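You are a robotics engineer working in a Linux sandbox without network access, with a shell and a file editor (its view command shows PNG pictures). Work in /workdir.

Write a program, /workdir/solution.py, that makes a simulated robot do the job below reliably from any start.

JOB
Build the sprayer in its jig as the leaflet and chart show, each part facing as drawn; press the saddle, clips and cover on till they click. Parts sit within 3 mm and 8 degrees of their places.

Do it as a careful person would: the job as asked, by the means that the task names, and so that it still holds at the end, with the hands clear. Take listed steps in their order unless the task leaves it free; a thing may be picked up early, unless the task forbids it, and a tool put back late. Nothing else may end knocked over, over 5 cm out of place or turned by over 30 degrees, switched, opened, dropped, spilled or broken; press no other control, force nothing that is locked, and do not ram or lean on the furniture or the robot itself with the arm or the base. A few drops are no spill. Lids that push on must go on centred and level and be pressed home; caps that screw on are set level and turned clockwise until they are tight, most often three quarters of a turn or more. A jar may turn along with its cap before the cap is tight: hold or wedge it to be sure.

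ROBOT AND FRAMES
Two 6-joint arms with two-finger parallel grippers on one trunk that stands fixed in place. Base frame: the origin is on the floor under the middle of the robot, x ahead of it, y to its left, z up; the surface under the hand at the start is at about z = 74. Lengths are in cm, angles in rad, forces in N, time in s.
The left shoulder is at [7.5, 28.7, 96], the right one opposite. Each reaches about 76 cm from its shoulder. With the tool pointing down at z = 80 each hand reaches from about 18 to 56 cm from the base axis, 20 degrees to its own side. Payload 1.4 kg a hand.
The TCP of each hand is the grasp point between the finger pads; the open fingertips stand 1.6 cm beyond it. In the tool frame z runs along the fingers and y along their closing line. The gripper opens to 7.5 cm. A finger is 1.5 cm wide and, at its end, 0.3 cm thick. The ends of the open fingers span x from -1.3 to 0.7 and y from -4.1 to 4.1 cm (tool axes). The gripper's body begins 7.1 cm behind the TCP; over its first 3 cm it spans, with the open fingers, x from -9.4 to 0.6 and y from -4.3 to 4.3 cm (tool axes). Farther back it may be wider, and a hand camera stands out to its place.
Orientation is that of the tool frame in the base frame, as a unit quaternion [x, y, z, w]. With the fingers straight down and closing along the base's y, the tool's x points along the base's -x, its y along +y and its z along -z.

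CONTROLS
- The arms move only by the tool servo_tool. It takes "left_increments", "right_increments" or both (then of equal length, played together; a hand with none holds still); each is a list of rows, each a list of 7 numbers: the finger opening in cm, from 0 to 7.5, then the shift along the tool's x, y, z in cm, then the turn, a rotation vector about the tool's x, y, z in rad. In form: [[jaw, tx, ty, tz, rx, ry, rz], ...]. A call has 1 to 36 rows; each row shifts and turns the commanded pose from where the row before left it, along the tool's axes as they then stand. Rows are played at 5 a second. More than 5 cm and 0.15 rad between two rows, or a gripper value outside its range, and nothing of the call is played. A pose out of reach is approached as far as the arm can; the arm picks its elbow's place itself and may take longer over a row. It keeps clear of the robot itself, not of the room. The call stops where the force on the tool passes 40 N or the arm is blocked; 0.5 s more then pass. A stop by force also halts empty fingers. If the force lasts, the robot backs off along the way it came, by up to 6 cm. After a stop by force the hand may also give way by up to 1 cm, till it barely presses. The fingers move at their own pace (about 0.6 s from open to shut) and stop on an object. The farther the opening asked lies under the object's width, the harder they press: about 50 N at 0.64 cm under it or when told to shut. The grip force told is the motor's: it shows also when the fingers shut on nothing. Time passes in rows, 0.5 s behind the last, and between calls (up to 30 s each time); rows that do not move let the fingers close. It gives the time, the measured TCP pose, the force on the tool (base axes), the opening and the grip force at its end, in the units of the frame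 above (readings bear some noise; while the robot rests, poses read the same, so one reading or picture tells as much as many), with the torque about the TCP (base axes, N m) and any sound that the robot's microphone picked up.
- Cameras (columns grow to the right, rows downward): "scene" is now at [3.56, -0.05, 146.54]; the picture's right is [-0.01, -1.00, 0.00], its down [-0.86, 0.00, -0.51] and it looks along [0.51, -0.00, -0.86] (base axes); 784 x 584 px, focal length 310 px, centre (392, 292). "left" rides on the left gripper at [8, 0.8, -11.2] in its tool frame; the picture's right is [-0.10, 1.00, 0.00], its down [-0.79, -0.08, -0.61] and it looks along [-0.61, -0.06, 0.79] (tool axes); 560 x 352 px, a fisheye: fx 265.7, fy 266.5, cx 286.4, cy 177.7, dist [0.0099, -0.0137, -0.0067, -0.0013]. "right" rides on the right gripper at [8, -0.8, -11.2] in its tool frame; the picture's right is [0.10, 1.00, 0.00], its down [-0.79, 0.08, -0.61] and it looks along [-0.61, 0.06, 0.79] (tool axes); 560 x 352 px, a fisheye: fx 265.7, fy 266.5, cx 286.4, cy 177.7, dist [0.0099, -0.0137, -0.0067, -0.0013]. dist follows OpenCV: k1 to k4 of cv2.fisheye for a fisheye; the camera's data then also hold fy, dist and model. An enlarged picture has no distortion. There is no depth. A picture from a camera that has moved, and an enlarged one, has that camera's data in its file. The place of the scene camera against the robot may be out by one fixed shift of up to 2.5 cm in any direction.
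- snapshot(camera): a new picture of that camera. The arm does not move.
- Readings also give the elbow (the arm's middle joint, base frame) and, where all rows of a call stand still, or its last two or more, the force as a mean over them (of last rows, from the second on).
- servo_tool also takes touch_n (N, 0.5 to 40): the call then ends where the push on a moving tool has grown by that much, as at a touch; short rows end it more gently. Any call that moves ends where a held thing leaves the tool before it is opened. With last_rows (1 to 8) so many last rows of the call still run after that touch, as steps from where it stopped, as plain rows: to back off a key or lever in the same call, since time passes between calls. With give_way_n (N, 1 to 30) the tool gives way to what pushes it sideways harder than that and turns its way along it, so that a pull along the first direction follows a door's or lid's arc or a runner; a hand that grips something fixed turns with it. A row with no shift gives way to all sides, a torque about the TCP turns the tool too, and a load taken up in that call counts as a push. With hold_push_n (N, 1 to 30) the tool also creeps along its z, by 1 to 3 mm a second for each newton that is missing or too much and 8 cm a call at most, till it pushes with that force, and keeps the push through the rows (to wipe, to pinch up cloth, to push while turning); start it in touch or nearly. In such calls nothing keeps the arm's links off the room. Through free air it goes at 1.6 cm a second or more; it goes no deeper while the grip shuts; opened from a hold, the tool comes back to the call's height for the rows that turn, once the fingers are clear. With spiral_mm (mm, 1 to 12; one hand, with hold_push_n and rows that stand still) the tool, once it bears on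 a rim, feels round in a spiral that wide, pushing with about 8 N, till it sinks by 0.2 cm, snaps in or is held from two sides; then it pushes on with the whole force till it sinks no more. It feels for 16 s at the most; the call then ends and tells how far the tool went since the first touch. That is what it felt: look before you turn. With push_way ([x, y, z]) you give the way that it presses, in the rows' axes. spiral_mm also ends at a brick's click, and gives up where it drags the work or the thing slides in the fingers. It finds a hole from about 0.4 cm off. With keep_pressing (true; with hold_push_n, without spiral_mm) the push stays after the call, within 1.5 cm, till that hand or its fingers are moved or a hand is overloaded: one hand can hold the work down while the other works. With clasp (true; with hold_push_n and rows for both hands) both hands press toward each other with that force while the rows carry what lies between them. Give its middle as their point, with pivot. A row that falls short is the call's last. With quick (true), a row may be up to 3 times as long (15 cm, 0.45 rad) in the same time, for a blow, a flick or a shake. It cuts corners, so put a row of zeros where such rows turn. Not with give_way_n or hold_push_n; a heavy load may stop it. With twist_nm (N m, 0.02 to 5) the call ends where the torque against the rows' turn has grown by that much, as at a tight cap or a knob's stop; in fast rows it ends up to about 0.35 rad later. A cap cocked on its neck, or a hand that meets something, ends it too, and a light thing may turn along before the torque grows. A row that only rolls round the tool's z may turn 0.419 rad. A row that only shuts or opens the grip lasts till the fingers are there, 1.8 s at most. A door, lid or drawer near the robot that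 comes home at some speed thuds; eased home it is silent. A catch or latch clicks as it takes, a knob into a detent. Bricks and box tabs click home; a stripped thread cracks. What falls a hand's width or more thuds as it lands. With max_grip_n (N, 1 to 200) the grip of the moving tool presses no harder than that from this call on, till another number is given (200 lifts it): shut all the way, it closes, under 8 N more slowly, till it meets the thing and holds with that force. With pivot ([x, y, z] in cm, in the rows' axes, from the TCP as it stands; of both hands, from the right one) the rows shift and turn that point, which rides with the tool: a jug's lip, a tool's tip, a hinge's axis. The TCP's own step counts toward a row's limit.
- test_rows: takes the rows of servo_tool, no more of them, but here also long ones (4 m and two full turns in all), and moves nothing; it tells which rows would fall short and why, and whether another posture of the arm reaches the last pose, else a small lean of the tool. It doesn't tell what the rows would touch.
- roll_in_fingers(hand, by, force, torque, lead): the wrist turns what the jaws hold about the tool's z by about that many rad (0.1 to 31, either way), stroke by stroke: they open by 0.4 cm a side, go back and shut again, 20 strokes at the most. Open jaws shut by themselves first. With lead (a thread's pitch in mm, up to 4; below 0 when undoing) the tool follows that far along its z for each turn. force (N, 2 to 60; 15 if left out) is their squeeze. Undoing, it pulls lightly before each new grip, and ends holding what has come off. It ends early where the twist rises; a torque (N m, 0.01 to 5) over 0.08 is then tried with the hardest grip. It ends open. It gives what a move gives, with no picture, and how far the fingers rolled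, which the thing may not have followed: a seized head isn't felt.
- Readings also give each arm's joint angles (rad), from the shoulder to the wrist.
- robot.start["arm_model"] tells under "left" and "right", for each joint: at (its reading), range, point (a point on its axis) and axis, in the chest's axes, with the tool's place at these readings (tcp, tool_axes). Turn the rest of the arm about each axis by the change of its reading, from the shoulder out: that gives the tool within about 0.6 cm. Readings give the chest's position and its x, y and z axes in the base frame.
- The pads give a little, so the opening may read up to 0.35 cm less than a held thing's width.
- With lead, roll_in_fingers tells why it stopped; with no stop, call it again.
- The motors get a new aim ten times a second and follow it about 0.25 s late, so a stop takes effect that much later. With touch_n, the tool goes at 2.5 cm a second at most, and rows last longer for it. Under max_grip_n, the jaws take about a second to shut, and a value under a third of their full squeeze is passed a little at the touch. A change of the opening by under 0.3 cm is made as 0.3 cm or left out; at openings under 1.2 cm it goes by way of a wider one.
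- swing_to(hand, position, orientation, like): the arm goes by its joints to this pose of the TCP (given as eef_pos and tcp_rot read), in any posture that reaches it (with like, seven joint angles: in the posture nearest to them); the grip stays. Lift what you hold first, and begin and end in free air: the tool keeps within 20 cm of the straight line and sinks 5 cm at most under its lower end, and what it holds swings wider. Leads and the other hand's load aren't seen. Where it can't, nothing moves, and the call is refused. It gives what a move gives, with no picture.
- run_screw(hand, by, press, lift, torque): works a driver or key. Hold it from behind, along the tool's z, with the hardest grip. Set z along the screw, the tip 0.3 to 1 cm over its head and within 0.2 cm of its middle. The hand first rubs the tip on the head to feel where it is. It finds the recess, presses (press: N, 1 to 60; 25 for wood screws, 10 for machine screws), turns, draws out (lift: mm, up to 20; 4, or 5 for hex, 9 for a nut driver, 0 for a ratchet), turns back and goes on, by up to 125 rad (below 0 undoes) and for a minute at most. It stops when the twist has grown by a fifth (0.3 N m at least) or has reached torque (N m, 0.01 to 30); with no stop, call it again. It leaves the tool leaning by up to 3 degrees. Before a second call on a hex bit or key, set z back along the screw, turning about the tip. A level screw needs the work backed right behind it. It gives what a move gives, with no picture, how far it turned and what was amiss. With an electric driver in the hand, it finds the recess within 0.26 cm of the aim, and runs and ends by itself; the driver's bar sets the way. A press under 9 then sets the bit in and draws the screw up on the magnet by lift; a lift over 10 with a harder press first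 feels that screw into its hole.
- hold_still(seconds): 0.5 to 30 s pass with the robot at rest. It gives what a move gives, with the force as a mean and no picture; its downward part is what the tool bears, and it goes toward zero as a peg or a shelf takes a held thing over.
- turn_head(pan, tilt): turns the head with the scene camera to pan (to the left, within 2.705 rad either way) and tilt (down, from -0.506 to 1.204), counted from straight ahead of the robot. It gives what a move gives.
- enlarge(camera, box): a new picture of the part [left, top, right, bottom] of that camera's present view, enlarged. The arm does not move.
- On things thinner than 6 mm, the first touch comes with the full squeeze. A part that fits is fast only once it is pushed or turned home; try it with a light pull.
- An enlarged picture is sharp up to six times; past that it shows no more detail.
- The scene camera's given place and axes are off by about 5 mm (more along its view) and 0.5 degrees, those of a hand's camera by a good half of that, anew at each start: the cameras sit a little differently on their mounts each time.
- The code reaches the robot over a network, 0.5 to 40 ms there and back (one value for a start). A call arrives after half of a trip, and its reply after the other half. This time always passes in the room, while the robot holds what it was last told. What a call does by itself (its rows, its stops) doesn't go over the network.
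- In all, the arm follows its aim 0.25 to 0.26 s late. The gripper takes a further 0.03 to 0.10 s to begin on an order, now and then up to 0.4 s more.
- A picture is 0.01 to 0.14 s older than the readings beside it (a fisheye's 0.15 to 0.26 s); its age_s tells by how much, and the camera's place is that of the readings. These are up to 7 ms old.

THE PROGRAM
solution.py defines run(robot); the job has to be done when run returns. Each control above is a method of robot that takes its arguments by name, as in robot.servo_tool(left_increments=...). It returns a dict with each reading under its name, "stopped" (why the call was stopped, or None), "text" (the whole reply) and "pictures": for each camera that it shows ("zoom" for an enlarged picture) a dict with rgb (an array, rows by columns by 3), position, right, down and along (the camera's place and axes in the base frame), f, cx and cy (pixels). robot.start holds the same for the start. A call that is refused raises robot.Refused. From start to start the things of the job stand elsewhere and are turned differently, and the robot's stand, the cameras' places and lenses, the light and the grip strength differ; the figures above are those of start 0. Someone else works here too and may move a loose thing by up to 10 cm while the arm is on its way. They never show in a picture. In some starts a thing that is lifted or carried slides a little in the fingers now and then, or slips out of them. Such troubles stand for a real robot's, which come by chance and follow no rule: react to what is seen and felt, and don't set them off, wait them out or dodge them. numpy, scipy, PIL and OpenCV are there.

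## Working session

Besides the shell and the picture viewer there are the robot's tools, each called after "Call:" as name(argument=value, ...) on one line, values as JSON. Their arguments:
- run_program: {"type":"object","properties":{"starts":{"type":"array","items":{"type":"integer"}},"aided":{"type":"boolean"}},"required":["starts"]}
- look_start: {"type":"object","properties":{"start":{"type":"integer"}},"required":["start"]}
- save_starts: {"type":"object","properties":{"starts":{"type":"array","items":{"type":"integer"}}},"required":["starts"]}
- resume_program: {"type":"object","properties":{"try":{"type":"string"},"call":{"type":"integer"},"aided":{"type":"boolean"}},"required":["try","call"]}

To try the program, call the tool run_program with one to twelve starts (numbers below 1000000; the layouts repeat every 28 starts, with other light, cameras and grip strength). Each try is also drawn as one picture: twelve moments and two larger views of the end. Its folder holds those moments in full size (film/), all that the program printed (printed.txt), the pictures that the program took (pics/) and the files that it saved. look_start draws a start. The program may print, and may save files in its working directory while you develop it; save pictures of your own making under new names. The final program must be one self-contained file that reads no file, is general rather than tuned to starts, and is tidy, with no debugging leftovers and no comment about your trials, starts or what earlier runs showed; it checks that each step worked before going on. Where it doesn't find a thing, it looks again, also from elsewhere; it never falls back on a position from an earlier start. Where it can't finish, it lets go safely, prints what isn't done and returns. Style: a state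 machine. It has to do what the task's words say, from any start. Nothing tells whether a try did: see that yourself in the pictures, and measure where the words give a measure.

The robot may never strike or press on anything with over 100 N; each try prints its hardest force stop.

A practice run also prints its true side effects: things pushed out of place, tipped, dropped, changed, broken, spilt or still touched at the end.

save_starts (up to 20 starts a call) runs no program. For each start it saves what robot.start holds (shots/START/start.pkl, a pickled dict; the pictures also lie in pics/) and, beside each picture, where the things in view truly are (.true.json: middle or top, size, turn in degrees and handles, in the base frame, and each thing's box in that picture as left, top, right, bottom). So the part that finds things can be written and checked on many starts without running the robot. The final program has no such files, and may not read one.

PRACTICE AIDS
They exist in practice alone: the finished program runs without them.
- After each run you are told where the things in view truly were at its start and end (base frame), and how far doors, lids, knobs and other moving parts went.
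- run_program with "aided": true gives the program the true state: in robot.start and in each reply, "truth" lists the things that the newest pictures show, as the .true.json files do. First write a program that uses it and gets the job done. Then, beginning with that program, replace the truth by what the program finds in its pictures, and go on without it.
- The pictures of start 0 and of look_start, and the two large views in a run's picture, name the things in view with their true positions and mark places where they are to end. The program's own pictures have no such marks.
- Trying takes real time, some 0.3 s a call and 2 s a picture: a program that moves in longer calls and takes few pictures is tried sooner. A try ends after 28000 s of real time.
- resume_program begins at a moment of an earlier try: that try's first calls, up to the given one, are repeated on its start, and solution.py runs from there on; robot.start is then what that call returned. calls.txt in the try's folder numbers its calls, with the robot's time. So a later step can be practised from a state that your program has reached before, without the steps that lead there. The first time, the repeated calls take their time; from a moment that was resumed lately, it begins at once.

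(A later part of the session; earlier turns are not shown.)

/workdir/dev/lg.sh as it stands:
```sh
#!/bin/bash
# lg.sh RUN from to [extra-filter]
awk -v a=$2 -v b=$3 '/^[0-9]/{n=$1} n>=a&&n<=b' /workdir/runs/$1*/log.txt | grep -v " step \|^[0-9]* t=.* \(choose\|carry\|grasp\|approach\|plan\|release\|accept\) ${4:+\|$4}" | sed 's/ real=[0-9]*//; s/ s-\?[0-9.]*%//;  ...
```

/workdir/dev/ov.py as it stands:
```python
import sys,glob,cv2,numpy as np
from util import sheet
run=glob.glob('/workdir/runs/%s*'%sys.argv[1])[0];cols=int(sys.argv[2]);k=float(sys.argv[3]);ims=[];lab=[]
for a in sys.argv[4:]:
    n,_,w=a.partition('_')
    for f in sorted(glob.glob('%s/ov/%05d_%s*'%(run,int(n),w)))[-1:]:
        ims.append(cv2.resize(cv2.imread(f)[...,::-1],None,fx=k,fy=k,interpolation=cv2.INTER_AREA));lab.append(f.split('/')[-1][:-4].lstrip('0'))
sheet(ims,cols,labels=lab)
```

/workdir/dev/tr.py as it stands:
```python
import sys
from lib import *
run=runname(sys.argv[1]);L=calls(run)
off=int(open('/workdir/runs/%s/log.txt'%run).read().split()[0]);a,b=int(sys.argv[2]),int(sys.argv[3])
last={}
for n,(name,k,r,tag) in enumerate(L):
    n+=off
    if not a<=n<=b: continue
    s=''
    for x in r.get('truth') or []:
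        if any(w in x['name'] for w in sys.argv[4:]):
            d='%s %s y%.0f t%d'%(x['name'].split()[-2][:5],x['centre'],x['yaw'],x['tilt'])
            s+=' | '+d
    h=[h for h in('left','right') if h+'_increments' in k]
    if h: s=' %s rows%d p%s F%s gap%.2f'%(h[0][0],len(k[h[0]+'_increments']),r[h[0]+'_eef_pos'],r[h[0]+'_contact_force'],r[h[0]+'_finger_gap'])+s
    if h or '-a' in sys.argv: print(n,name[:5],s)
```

```bash
cd /workdir; dev/lg.sh 027_start12 51 66 | cut -c1-130; python3 dev/tr.py 027_start12 62 72 battery | cut -c1-130; python3 dev/ov.py 027_start12 3 0.6 055_sight 067_held 072_held
```

```text
 L w1.8 c6.2 [50.38 1.76 77.06] t8 az-107 r1 sl1.9 -> [51.95 25.81 76.06] t7 az-105 r0 sl5.5 table
 53 sight .73 [.71 -.3 .11] [.3 -.1 -.2] 
 55 sight .48 [.18 -.19 .0] [.9 -.4 -.0] 
 reach [.029 -.047 -.032] [-.6 -.7 .4] open 1.80
 gap 1.7 1.8 F [4.3 -2.1 .4]
 67 held .4 [.026 0 -.053] [0 -.4 .1] n217
62 servo  l rows2 p[52.88, -0.59, 77.7] F[4.7, -2.4, 1.4] gap3.58 | batte [52.6, 1.4, 75.9] y-23 t0
63 servo  l rows2 p[52.89, -0.55, 78.04] F[-8.5, 4.4, 1.1] gap3.58 | batte [52.6, 1.4, 75.9] y-23 t0
64 servo  l rows2 p[53.2, -0.49, 77.96] F[-0.6, -0.7, 0.4] gap3.58 | batte [52.6, 1.4, 75.9] y-23 t0
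65 servo  l rows3 p[53.25, -0.39, 77.68] F[4.3, -2.1, 0.4] gap1.70 | batte [52.3, 1.6, 75.9] y-23 t23
66 servo  l rows6 p[52.52, -0.07, 78.58] F[-24.3, 12.1, -3.2] gap1.70 | batte [50.9, 2.3, 75.9] y-23 t20
68 servo  l rows16 p[52.88, 0.4, 78.14] F[2.9, -1.5, 0.0] gap1.70 | batte [52.0, 2.2, 76.5] y-23 t23
69 servo  l rows4 p[52.5, 0.51, 77.84] F[8.2, -3.1, -0.5] gap1.70 | batte [51.4, 2.5, 76.1] y-23 t21
70 servo  l rows5 p[53.09, 0.24, 80.36] F[-3.8, 2.1, -1.7] gap1.70 | batte [51.9, 2.3, 78.4] y-23 t23
71 servo  l rows15 p[55.16, 25.38, 79.04] F[4.1, 0.2, 0.2] gap1.70 | batte [57.2, 25.4, 79.7] y-16 t28
72 servo  l rows4 p[54.88, 25.33, 78.84] F[2.5, -1.1, 0.5] gap1.70 | batte [54.7, 25.3, 77.6] y-15 t24
```

View /tmp/a.png

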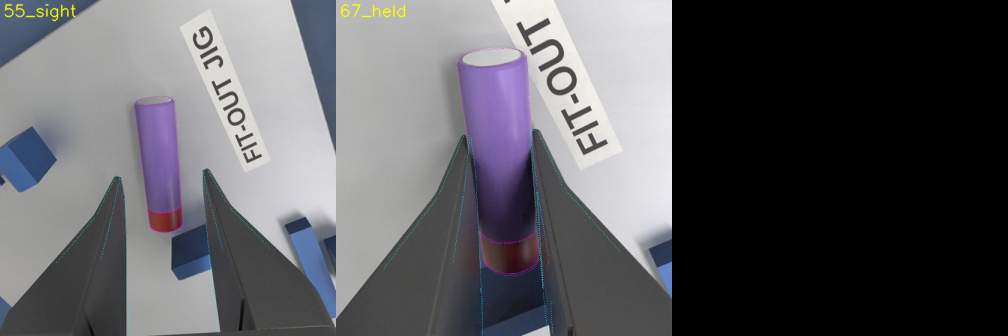

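```bash
cd /workdir; wc -l src/*; cat src/j_job.py
```

```text
   125 src/a_math.py
   123 src/b_solid.py
   293 src/c_fit.py
    68 src/d_arm.py
   365 src/e_models.py
   262 src/f_finder.py
   139 src/g_bench.py
   448 src/h_plan.py
   286 src/i_hand.py
   590 src/j_job.py
  2699 total


# ---------------------------------------------------------------- the job

GRIP_FORCE, ARCH_FORCE, PINCH_FORCE, PRESS_FORCE = 30, 12, 6, 30
STEP = 0.45


def backed_off(tool, by, up=0.0):
    return shifted(tool, up * EZ - by * tool[:3, 2])


def grip_depth(part, grip):
    """How far the tool has to back off till its fingers are clear of the part."""
    points = apply(inv(grip), skin_points(part.solid))
    near = (np.abs(points[:, 1]) < 4.5) & (points[:, 0] < 1.0) & (points[:, 0] > finger_at(points[:, 2], 1) - 0.4)
    return TIP + 0.5 - points[near, 2].min(initial=0.0)


class Job:
    """The state machine. Each state is a method that returns the next state."""

    def __init__(self, robot):
        self.robot, self.bench = robot, Bench()
        self.arms = {side: Arm(robot, name) for name, side in SIDES.items()}
        self.arm, self.ready, self.holding, self.ending = self.arms[1], False, False, False
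        self.part, self.before = None, ()
        self.move = self.grip = self.first_grip = self.released_at = None
        self.tries, self.doubts = Counter(), []

    def run(self, state):
        while state is not None:
            checkpoint(self, state)  #dev
            try:
                state = state()
            except (Stopped, self.robot.Refused, ValueError):
                note_stop(self)  #dev
                self.ending |= not self.allowed('recover', 8)
                state = self.recover if not self.ending or self.allowed('end', 4) else None
        missing = [part.name for part in self.bench.parts if not part.built]
        print('Not done: ' + ', '.join(missing) if missing else 'The sprayer is built.')
        if self.doubts:
            print('Not surely in place: ' + ', '.join(self.doubts))

    def allowed(self, what, times):
        """Counts a try at something for the present part, and tells whether it is still within its number."""
        self.tries[self.part and self.part.name, what] += 1
        return self.tries[self.part and self.part.name, what] <= times

    def go(self, side, tool):
        """Takes an empty hand to a pose, with the other one out of its way."""
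        relief = self.bench.relief()
        self.arm = self.arms[-side]
        self.arm.park(relief)
        self.arm = self.arms[side]
        self.arm.travel(tool, relief)

    def clear_hands(self):
        relief = self.bench.relief()
        for self.arm in (self.arm, self.arms[-self.arm.side]):
            self.arm.park(relief)

    # ------------------------------------------------------------ finding things

    def overview(self):
        """A sharp picture of the whole table, with both hands out of the way."""
        self.clear_hands()
        wide = self.robot.snapshot(camera='scene')['pictures']['scene']
        size = np.array(wide['rgb'].shape[1::-1])
        corners = [[size / 2 + np.array([(i, j), (i + 1, j + 1)]) * size * wide['f'] / 1760 for i in range(-2, 2)]
                   for j in (-1, 0)]
        tiles = [[self.robot.enlarge(camera='scene', box=box.ravel().tolist())['pictures']['zoom'] for box in row]
                 for row in corners]
        view = View.of(dict(tiles[0][0], rgb=np.vstack([np.hstack([tile['rgb'] for tile in row]) for row in tiles])))
        view.T = View.of(wide).T
        return view

    def set_up(self):
        """Finds the jig, measures both arms against it, and finds the parts."""
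        bench = self.bench
        for pan, tilt in ((0, 1.0), (0, 0.92), (0.2, 1.06), (-0.2, 1.06)):
            self.robot.turn_head(pan=pan, tilt=tilt)
            if bench.find_jig(self.overview()):
                break
        else:
            return self.finish
        calibration = Calibration(self.arms, bench)
        for arm in self.arms.values():
            arm.jaw, found = 4.0, 0
            for T in calibration.viewpoints(arm):
                if found < 7:
                    self.go(arm.side, T)
                    found += calibration.observe(arm)
            note('cal', arm.name, found, len(calibration.finger_views))  #dev
            if found < 3:
                return self.set_up if self.allowed('set up', 1) else self.finish
        note('calibration', calibration.unknowns[:12], calibration.unknowns[12:], (calibration.misfits(calibration.unknowns) ** 2).sum(1).round())  #dev
        self.ready = True
        return self.survey

    def survey(self):
        """Finds where all loose things lie now."""
        view = self.overview()
        self.bench.survey(view)
        note_bench(self, view)  #dev
        return self.choose

    def choose(self):
        """Takes up the leaflet's next part; before the shell, those that have to be moved early."""
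        bench = self.bench
        todo = [part for part in bench.parts if not part.built]
        if not todo or self.ending:
            return self.finish
        self.part, self.before = todo[0], ()
        if self.part is bench.shell:
            for i, part in enumerate(todo[1:-1], 1):
                if not part.stays and (part.T is None or must_move_early(part, bench, todo[:i])):
                    self.part, self.before = part, todo[:i]
                    break
        if self.part.T is None:
            return self.search
        return self.check if bench.in_shell(self.part) and not self.part.measured else self.plan

    def search(self):
        """Looks over the table for a part; where that fails, at its seat, and from above with a hand's camera."""
        part, bench = self.part, self.bench
        if not self.allowed('search', 8):
            return self.finish
        self.survey()
        if part.T is None and self.released_at is not None and self.allowed('search seat', 1):
            part.T = bench.seat(part)
            return self.check
        places = [bench.jig[:3, 3] + (x, y, 0) for y in (0, 18, -18, 36, -36) for x in (6, -10)]
        for place in [part.last_seen] * (part.last_seen is not None) + places:
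            if part.T is not None or part.kind.large:
                break
            place = np.r_[place[:2], TABLE_Z + 2]
            found = plan_view(place, bench.relief(), 27, ARMS)
            if found:
                self.arms[found[0]].jaw = WIDE_OPEN
                self.go(*found)
                bench.find_small(self.arm.look(place, 16, []), [part])
                note('scan', place, part.T is not None)  #dev
        part.stays |= part.T is None
        return self.choose if part.T is not None or self.allowed('miss', 2) else self.finish

    def sighted(self, T, anew=True):
        """Where the hand's camera sees the loose part that should be at T; None if it isn't near.

        Anew, and where the view allows it, every way in which the part might lie there is considered.
        """
        part, arm, bench = self.part, self.arm, self.bench
        kind, others = part.kind, bench.backdrop([part])
        if kind.large:
            view = arm.look(blend(arm.T, T, 0.5)[:3, 3], 13, others)
        else:
            view = arm.look(T[:3, 3], 2 * kind.reach + 1.5, others)
        if part.measured:
            return T if self.anchor(view, T, anew) else None
        if anew and not kind.large and not kind.thin and view.T[2, 2] < -0.4:
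            quality, seen = sight(kind, view, T[:3, 3], bench.ground(), 0.15, T)
        else:
            doubt, turns = 0.6 if anew else 0.2, (0.01, 0.01, 0.04) if kind.large else (0.02, 0.02, 0.04 if kind.thin else 0.1)
            info = spread((doubt, doubt, doubt / 2.5), turns)
            if kind.thin and kind.levelled(T)[1] > 0.05:
                info = spread((doubt, doubt, doubt / 2.5), 0.03 + 0.15 * np.eye(3)[1 - kind.flat_axis], T)
            fits = [fit_pose(part.solid, T @ flip, [view], info, 0.35, search=1.6 * doubt)
                    for flip in FLIPS[:4 if anew and kind.thin else 1]]
            fit = fits[np.argmax([bias * fit.count * (fit.score - 0.35) for bias, fit in zip((1.3, 1.1, 1, 1), fits)])]
            quality, seen = fit.score - 0.2, fit.T
        note_fit(self, 'sight', view, part, T, seen, quality)  #dev
        return kind.nearest_twin(seen, T) if quality > 0.18 else None

    def anchor(self, view, T, first):
        """Corrects the arm's bias by where a view shows the shell, or the jig; the part in work is at T."""
        bench, arm = self.bench, self.arm
        marks = [(SHELL.solid, bench.shell.T)] * bench.shell.built + [(JIG, bench.jig)]
        others, views = view.others, [view]
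        if first and not self.part.kind.large:
            views.insert(0, arm.look(blend(T, marks[0][1], 0.3)[:3, 3], 13, others[:-1]))
        best = (0.0, None)
        for (solid, base), doubt in itertools.product(marks, (0.35, 1.3)) if first else [(marks[0], 0.12)]:
            if best[0] < 0.5:
                for each in views:
                    each.others = [thing for thing in others if thing[0] is not solid] + [(self.part.solid, T)]
                fit = fit_pose(solid, base, views, spread(doubt, doubt / 30), 0.25, arm.T[:3, 3], 1.5 * doubt)
                note_fit(self, 'base', views[0], None, base, fit.T, fit.score, solid, count=fit.count)  #dev
                if fit.score > best[0] + 0.07:
                    best = fit.score, base @ inv(fit.T)
        view.others = others
        if best[0] > 0.37:
            arm.correct(best[1], view)
        return best[0] > 0.37

    # ------------------------------------------------------------ picking a part up

    def plan(self):
        part, bench = self.part, self.bench
        if not self.allowed('plan', 14):
            return self.finish
        source, self.move = plan_pick(part, bench, self.before)
        note_move(self, source)  #dev
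        if self.move is None:
            if self.before and not self.allowed('no early plan', 1):
                part.stays = True
                return self.choose
            if part.measured and part.kind.apart(part.T, bench.seat(part))[0] < 0.5:
                self.doubts.append(part.name)
                return self.accept
            part.lose()
            return self.search if self.allowed('no plan', 2) else self.finish
        part.T, self.grip = source, self.move.grip
        return self.approach

    def opening(self, tool):
        """The widest opening for which there is room round the part."""
        relief, least = self.bench.relief(), self.move.width + 2 * PICK_SPARE
        extras = [more for more in (0.25, 0.5) if relief.sunk(apply(tool, finger_cloud(least, more + 0.25)), 0.2) < 0]
        return min(WIDE_OPEN, least + 2 * max(extras, default=0))

    def approach(self):
        """Brings the open fingers round the part, sighting it twice on the way."""
        part, depth = self.part, grip_depth(self.part, self.grip)
        arm = self.arms[self.move.side]
        arm.jaw = self.opening(part.T @ self.grip)
        self.go(arm.side, backed_off(part.T @ self.grip, depth + 2.5, 1.0))
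        for last in (False, True):
            seen = self.sighted(part.T, not last)
            if seen is None:
                part.failures.append((arm.side, self.grip))
                self.bench.ghosts.append((part.kind, part.T[:3, 3]))
                part.lose()
                return self.search
            shift, angle = part.kind.apart(seen, part.T)
            part.T = seen
            if shift > 1.0 or angle > 0.2:
                return self.plan
            arm.reach(backed_off(seen @ self.grip, depth), 0.1 if last else 0.3, 0.35)
        arm.reach(part.T @ self.grip, 0.08, 0.1)
        miss = (arm.T - part.T @ self.grip)[:3, 3]
        note('reach', miss, arm.force, 'open', arm.jaw - self.move.width)  #dev
        if 0.15 < miss[2] < 0.55 and norm(miss[:2]) > 0.15:
            arm.relax()
            part.T = shifted(part.T, miss[2] * EZ)
            arm.reach(shifted(part.T @ self.grip, 0.1 * EZ), 0.08, 0.15)
            miss = (arm.T - part.T @ self.grip)[:3, 3]
            note('reach again', miss, arm.force)  #dev
        return self.grasp if norm(miss) < 0.45 else self.let_go

    def gripping(self):
        least = 0 if self.move.rough else self.move.width - (0.5 if self.part.kind.snaps else 0.33)
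        return max(least, 0.015) < self.arm.gap < self.move.width + 0.1

    def grasp(self):
        part, arm = self.part, self.arm
        planned = inv(self.grip)
        off = twist_between(planned, inv(arm.T) @ part.T, np.zeros(3))
        self.grip = self.first_grip = inv(moved(planned, off * (1, 0, 1, 0, 1, 0), np.zeros(3)))
        arm.set_jaw(0, ARCH_FORCE if part.kind in (CLIP, SADDLE) else GRIP_FORCE)
        note('gap', arm.gap, self.move.width, 'F', arm.force)  #dev
        if not self.gripping():
            return self.let_go
        self.holding, part.measured = True, False
        arm.line(shifted(arm.T, 2.5 * EZ))
        if self.measure_grip(self.look_at_load(), 0.6) or self.move.rough:
            return self.carry
        arm.line(shifted(arm.T, -2.2 * EZ))
        return self.let_go

    def let_go(self):
        """Gives up a grip; the part is then sighted anew."""
        arm, tool = self.arm, self.arm.T
        self.holding = False
        self.part.failures.append((arm.side, self.move.grip))
        arm.relax()
        arm.set_jaw(max(arm.gap, self.move.width) + 2 * PICK_SPARE)
        arm.line(backed_off(tool, grip_depth(self.part, self.grip) + 1.5, 1.0))
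        return self.relocate

    def relocate(self):
        part = self.part
        part.measured = False
        if not self.bench.in_shell(part):
            seen = self.sighted(part.T)
            if seen is None:
                part.lose()
            part.T = seen
        return self.survey if part is self.bench.shell and self.tries[part.name, 'caught'] else self.choose

    def held(self):
        return self.arm.T @ inv(self.grip)

    def look_at_load(self):
        part, arm = self.part, self.arm
        middle = blend(arm.T, self.held(), 0.5 if part.kind.large else 1)[:3, 3]
        return arm.look(middle, 13 if part.kind.large else max(4.5, part.kind.reach + 1.5), self.bench.backdrop([part]))

    def measure_grip(self, view, search):
        """Measures how the part lies in the fingers, where it may have slid, and tells whether it is seen there."""
        part, arm, T = self.part, self.arm, self.held()
        tcp, square, pitch = arm.T[:3, 3], *((0.03, 0.1) if part.kind.large else (0.01, 0.015))
        info = spread(0.3, 0.2) if self.move.rough else spread((0.12, 0.03, 0.12), (square, pitch, square), arm.T)
        fit = fit_pose(part.solid, T, [view], info, 0.3, tcp, search, arm.T @ inv(self.first_grip))
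        if fit.score < 0.5:
            info = spread((0.4, 0.03, 0.4), (square, 0.15, square), arm.T)
            starts = [moved(T, np.r_[0, 0, 0, angle * arm.T[:3, 1]], tcp) for angle in (0, -0.25, 0.25, -0.5, 0.5)]
            slid = max((fit_pose(part.solid, start, [view], info, 0.35, tcp, 1.2) for start in starts), key=lambda fit: fit.score)
            if slid.score > max(0.42, fit.score + 0.17) and slid.count > 0.6 * fit.count:
                note('SLID', fit.score, slid.score)  #dev
                fit, self.first_grip = slid, inv(slid.T) @ arm.T
        note_fit(self, 'held', view, part, T, fit.T, fit.score, count=fit.count)  #dev
        if fit.score > 0.3:
            self.grip = inv(fit.T) @ arm.T
        return fit.score > 0.16

    # ------------------------------------------------------------ putting it in

    def rise(self):
        """How far above its seat the part is to be let go, so that the fingers, as they hold it, stay clear."""
        if self.move.stop != 'seat':
            return 0.0
        seat = self.part.kind.nearest_twin(self.bench.seat(self.part), self.move.target)
        fingers = apply(seat @ self.grip, finger_cloud(self.move.width, 0.1))
        planned = (self.move.target - seat)[2, 3]
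        return float(np.clip(self.bench.relief([self.part]).sunk(fingers) + 0.1, 0, planned + 0.6))

    def mouth(self):
        """How far above its place the part begins to enter it."""
        return self.part.kind.entry if self.move.stop == 'seat' else 0.0

    def tool_for(self, offset):
        """The tool's pose that has the held part at its place, or so far from it."""
        held = self.held()
        place = self.bench.seat(self.part) if self.move.stop == 'seat' else self.move.target
        return self.part.kind.nearest_twin(shifted(place, offset), held) @ self.grip

    def carry(self):
        part, arm, move = self.part, self.arm, self.move
        goal = shifted(move.target, (self.mouth() + 1.3) * EZ) @ self.grip
        if move.stop == 'table':
            goal = shifted(move.target, 1.5 * EZ) @ move.grip
        elif not reachable(arm.side, move.target @ self.grip @ LEANS[:len(LEANS) * 3 // 4]).any():
            return self.lay_aside
        arm.travel(goal, self.bench.relief([part]), apply(inv(self.grip), skin_points(part.solid)[::3]))
        return self.put_down if move.stop == 'table' else self.align

    def lay_aside(self):
        """Plans to put the held part down, so that it can be taken better."""
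        part, arm = self.part, self.arm
        part.failures.append((arm.side, self.move.grip))
        arm.line(shifted(arm.T, 3 * EZ))
        in_hand, move = plan_put_down(part, self.bench, arm.side, self.grip)
        if move is None or not self.allowed('lay aside', 4):
            move = self.move._replace(target=part.T, grip=self.grip, stop='table')
        else:
            self.grip = self.first_grip = inv(in_hand)
        self.move = move
        note_move(self, self.held())  #dev
        return self.carry

    def align(self):
        """Brings the part just over the mouth of its place."""
        part, arm, anchored = self.part, self.arm, False
        for looks in range(4):
            view = self.look_at_load()
            if not self.measure_grip(view, 0.3) and not looks and self.allowed('unseen', 1):
                return self.lay_aside
            anchored |= self.anchor(view, self.held(), not anchored)
            goal = arm.attainable(self.tool_for((0.35 + max(self.mouth(), self.rise())) * EZ))
            error = twist_between(arm.T, goal, self.held()[:3, 3])
            note('align', error[:3], error[3:] / DEG)  #dev
            arm.settle(goal, 0.05, 0.3)
            if norm(error[:2]) < 0.15 and abs(error[2]) < 0.5 and norm(error[3:]) * part.kind.reach < 0.25:
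                break
        return self.insert

    def lower(self, aside, rise):
        """Lowers the part in short steps, steering it on the way, and tells how far above its place it stays."""
        arm = self.arm
        goal, caught, stalls = self.tool_for(aside + rise * EZ), self.mouth() - 0.65 - rise, 0
        left = (arm.T - goal)[2, 3]
        while left > 0.07 and stalls < 2:
            step = STEP if left > caught else left
            arm.line(shifted(goal, max(left - step, -0.1) * EZ), 0.5)
            if (arm.T - goal)[2, 3] > max(caught, 0.07):
                arm.steer(goal, 0.09)
            stalls += left - (arm.T - goal)[2, 3] < 0.3 * min(step, left)
            left = (arm.T - goal)[2, 3]
            note('  step', (arm.T - goal)[:3, 3], arm.force)  #dev
        for _ in range(2):
            if (arm.T - goal)[2, 3] > 0.1 and arm.force[2] < 4:
                arm.push(-1.5 * EZ, arm.T[:3, 3])
                note('  push', (arm.T - goal)[:3, 3], arm.force)  #dev
        view = self.look_at_load()
        self.measure_grip(view, 0.3)
        self.anchor(view, self.held(), False)
        note('inserted rise', rise, (arm.T - self.tool_for(np.zeros(3)))[:3, 3])  #dev
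        return (arm.T - self.tool_for(np.zeros(3)))[2, 3]

    def insert(self):
        """Puts the part in; where it catches, it is tried a little aside, mostly along the camera's sight."""
        arm, kind, rise = self.arm, self.part.kind, self.rise()
        ahead = unit((self.held() - arm.camera())[:3, 3] * (1, 1, 0))
        deep_enough = max(rise + 0.27, 0.45 * kind.snaps, 0 if kind.large else self.mouth() - 0.65, 0.6 * (not self.mouth()))
        for along, across in ((0, 0), (0.22, 0), (-0.22, 0), (0, 0.16), (0, -0.16), (0.45, 0), (-0.45, 0)):
            aside = along * ahead + across * np.cross(EZ, ahead)
            if along or across:
                arm.relax()
                arm.line(shifted(arm.T, 0.4 * EZ), 0.6)
                arm.settle(self.tool_for(aside + (0.35 + max(self.mouth(), rise)) * EZ), 0.05, 0.3)
            if self.lower(aside, rise) < deep_enough:
                return self.release
        arm.relax()
        return self.lay_aside if self.allowed('caught', 2) else self.release

    def put_down(self):
        """Sets the part on a level spot."""
        part, arm, target = self.part, self.arm, self.move.target
        self.measure_grip(self.look_at_load(), 0.3)
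        tool = target @ self.move.grip
        T = part.kind.nearest_twin(tool @ inv(self.grip), target)
        level = part.kind.levelled(T)[0] if part.kind.levelled(target)[1] < 0.05 else T
        floor = apply(target, part.solid.corners)[:, 2].min()
        goal = part.kind.lying(level[:3, :3], (*level[:2, 3], floor)) @ inv(T) @ tool
        goal = goal if reachable(arm.side, goal) else tool
        arm.reach(shifted(goal, 0.5 * EZ), 0.3, 0.3)
        arm.line(shifted(goal, -0.2 * EZ), 0.5)
        note('down', twist_between(arm.T, goal, goal[:3, 3]), arm.force)  #dev
        return self.release

    def release(self):
        """Opens the fingers as far as there is room, and backs off along them."""
        part, arm, width = self.part, self.arm, self.move.width
        part.T, tool, relief = self.held(), arm.T, self.bench.relief([part])
        spares = [spare for spare in (0.3, PICK_SPARE) if relief.sunk(apply(tool, finger_cloud(width, spare + 0.15))) < 0]
        arm.relax()
        self.holding, self.released_at = False, tool if self.move.stop == 'seat' else None
        arm.set_jaw(width + 2 * max(spares, default=RELEASE_SPARE))
        note('released', arm.gap, (arm.T - tool)[:3, 3])  #dev
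        depth = grip_depth(part, self.grip)
        arm.line(backed_off(tool, depth), 0.8)
        arm.line(backed_off(tool, depth + 1.5, 1.0))
        note_truth(self)  #dev
        return self.check if self.move.stop == 'seat' else self.relocate

    # ------------------------------------------------------------ checking, mending and pressing

    def look_at_part(self):
        """A view of the part in work, made true by the shell or the jig; none if they aren't seen."""
        part, arm = self.part, self.arm
        view = arm.look(blend(arm.T, part.T, 0.7 if part.kind.large else 1)[:3, 3],
                        14 if part.kind.large else max(4.5, part.kind.reach + 2), self.bench.backdrop([part]))
        return [view] if self.anchor(view, part.T, True) else []

    def fit_in_shell(self, views):
        """The pose of the part in work that fits these views best; if it isn't at its seat, it may be turned."""
        part = self.part
        seat = part.kind.nearest_twin(self.bench.seat(part), part.T)
        starts = [(part.T, 0.6)] + [(seat, 0)] * (part.kind.apart(part.T, seat)[0] < 3)
        fits = [fit_pose(part.solid, T, views, spread(0.3, 0.12), 0.3, search=search) for T, search in starts]
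        if max(fit.score for fit in fits) < 0.55 and not part.kind.large:
            T = starts[-1][0]
            fits += [fit_pose(part.solid, moved(T, np.r_[0, 0, 0.2, angle * axis], T[:3, 3]), views, spread(0.5, 0.2), 0.45, search=0.7)
                     for axis in T[:3, :3].T for angle in (-0.6, -0.3, 0.3, 0.6)]
        return max(fits, key=lambda fit: fit.score)

    def check(self):
        """Measures from two or three sides how the part lies in its seat."""
        part, bench, kind = self.part, self.bench, self.part.kind
        if not self.allowed('check', 14):
            return self.finish
        near_hand = norm((self.arm.T - part.T)[:3, 3]) < (16 if kind.large else 9)
        views, fit = self.look_at_part() if near_hand else [], None
        for looks in range(3):
            rays = [unit(part.T[:3, 3] - view.T[:3, 3]) for view in views]
            facing = part.T[:3, kind.flat_axis] * kind.thin
            found = plan_view(part.middle(), bench.relief(), 27 if kind.large else 19, (self.arm.side, -self.arm.side), rays, facing)
            if found:
                self.arms[found[0]].jaw = 6.0
                self.go(*found)
                views = self.look_at_part() + views
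            if len(views) < 2:
                continue
            fit = self.fit_in_shell(views)
            shift, angle = kind.apart(fit.T, bench.seat(part))
            for k, view in enumerate(views): note_fit(self, 'placed%d' % k, view, part, kind.nearest_twin(bench.seat(part), fit.T), fit.T, fit.score, count=fit.count, quiet=k)  #dev
            note('CHECK', part.name, shift, angle / DEG)  #dev
            leeway = 1.6 if part.clicked else 1.0 if len(views) < 3 else 1.3
            if fit.score > 0.42 and shift < 0.2 * leeway and angle < (5.5 + 3 * (kind is JET)) * DEG * leeway ** 0.7:
                part.T = fit.T
                return self.press if kind.snaps and not part.clicked and self.allowed('press', 3) else self.accept
            if len(views) > 2 or fit.score > 0.5 and kind.snaps and not part.clicked:
                break
        if fit is None or fit.score < 0.35:
            part.lose()
            return self.search
        part.T, part.measured = fit.T, True
        return self.mend

    def mend(self):
        """Chooses how to set right a part that doesn't sit well: by a pinch, a press, or a new grip."""
        part, seat = self.part, self.bench.seat(self.part)
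        aside, angle = norm((part.T - seat)[:2, 3]), part.kind.apart(part.T, seat)[1]
        if part.clicked and not part.kind.large:
            self.doubts.append(part.name)
            return self.accept
        if aside < 0.45 and angle < 30 * DEG:
            turned = abs(rotvec(part.kind.nearest_twin(part.T, seat) @ inv(seat))[2]) > 0.5 * angle
            if part.kind is JET and self.released_at is not None and turned and self.allowed('pinch', 2):
                return self.pinch
            if angle < 20 * DEG and self.allowed('press', 3):
                return self.press
        return self.plan

    def pinch(self):
        """Squares the part by shutting the fingers lightly where they let go of it."""
        part, tool, arm = self.part, self.released_at, self.arms[self.move.side]
        depth, arm.jaw = grip_depth(part, self.grip), self.move.width + 2 * PICK_SPARE
        self.go(arm.side, backed_off(tool, depth + 1.5, 1.0))
        self.look_at_part()
        arm.reach(backed_off(tool, depth), 0.2, 0.3)
        arm.reach(tool, 0.08, 0.15)
        arm.set_jaw(0, PINCH_FORCE)
        note('pinch', arm.gap)  #dev
        return self.release

    def press(self):
        """Presses the part down with the fingertips: one that snaps till it clicks, any other lightly."""
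        part, bench, kind = self.part, self.bench, self.part.kind
        T = kind.nearest_twin(part.T, bench.seat(part))
        for spot in kind.press_at:
            point = apply(T, spot)
            found = plan_press(point, bench.relief(), T[:3, kind.flat_axis] * (kind in (CLIP, SADDLE)))
            if not found:
                continue
            side, tool = found
            arm = self.arms[side]
            arm.jaw = PRESS_GAP
            self.go(side, shifted(tool, 2 * EZ))
            note('press', arm.name, _desc(side, tool))  #dev
            self.look_at_part()
            arm.reach(shifted(tool, 0.5 * EZ), 0.06, 0.2)
            arm.line(shifted(tool, -0.1 * EZ), 0.5)
            note('touch', (arm.T - tool)[:3, 3], arm.force)  #dev
            clicked = arm.press(point, PRESS_FORCE if kind.snaps else 4)
            arm.line(shifted(tool, 2 * EZ))
            note_truth(self)  #dev
            if clicked:
                part.clicked = True
                break
        self.arm.set_jaw(4.0)
        return self.check

    def accept(self):
        part, bench = self.part, self.bench
        part.T, part.built = part.T if part is bench.shell else bench.seat(part), True
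        self.released_at = None
        note_truth(self, True)  #dev
        return self.choose

    # ------------------------------------------------------------ troubles and the end

    def recover(self):
        """After a move that was stopped: lifts the hand, and goes on with its load or looks for the part."""
        part, arm, bench = self.part, self.arm, self.bench
        arm.resume()
        if self.holding and self.gripping():
            arm.line(shifted(arm.T, 1.5 * EZ))
            return self.carry if self.allowed('carry on', 1) and not self.ending else self.lay_aside
        if self.holding:
            T, self.holding = self.held(), False
            part.T = shifted(T, bench.relief([part]).sunk(apply(T, part.solid.corners)) * EZ)
        arm.line(backed_off(arm.T, 2.0, 2.0))
        if not self.ready:
            return self.finish if self.ending else self.set_up
        if part is not None and part.T is not None and not part.built:
            part.measured = False
            if not bench.in_shell(part):
                part.lose()
        return self.choose

    def finish(self):
        self.clear_hands()


def run(robot):
    robot = Recorder(robot)  #dev
    if resumed(robot): return  #dev
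    job = Job(robot)
    job.run(job.set_up)
```

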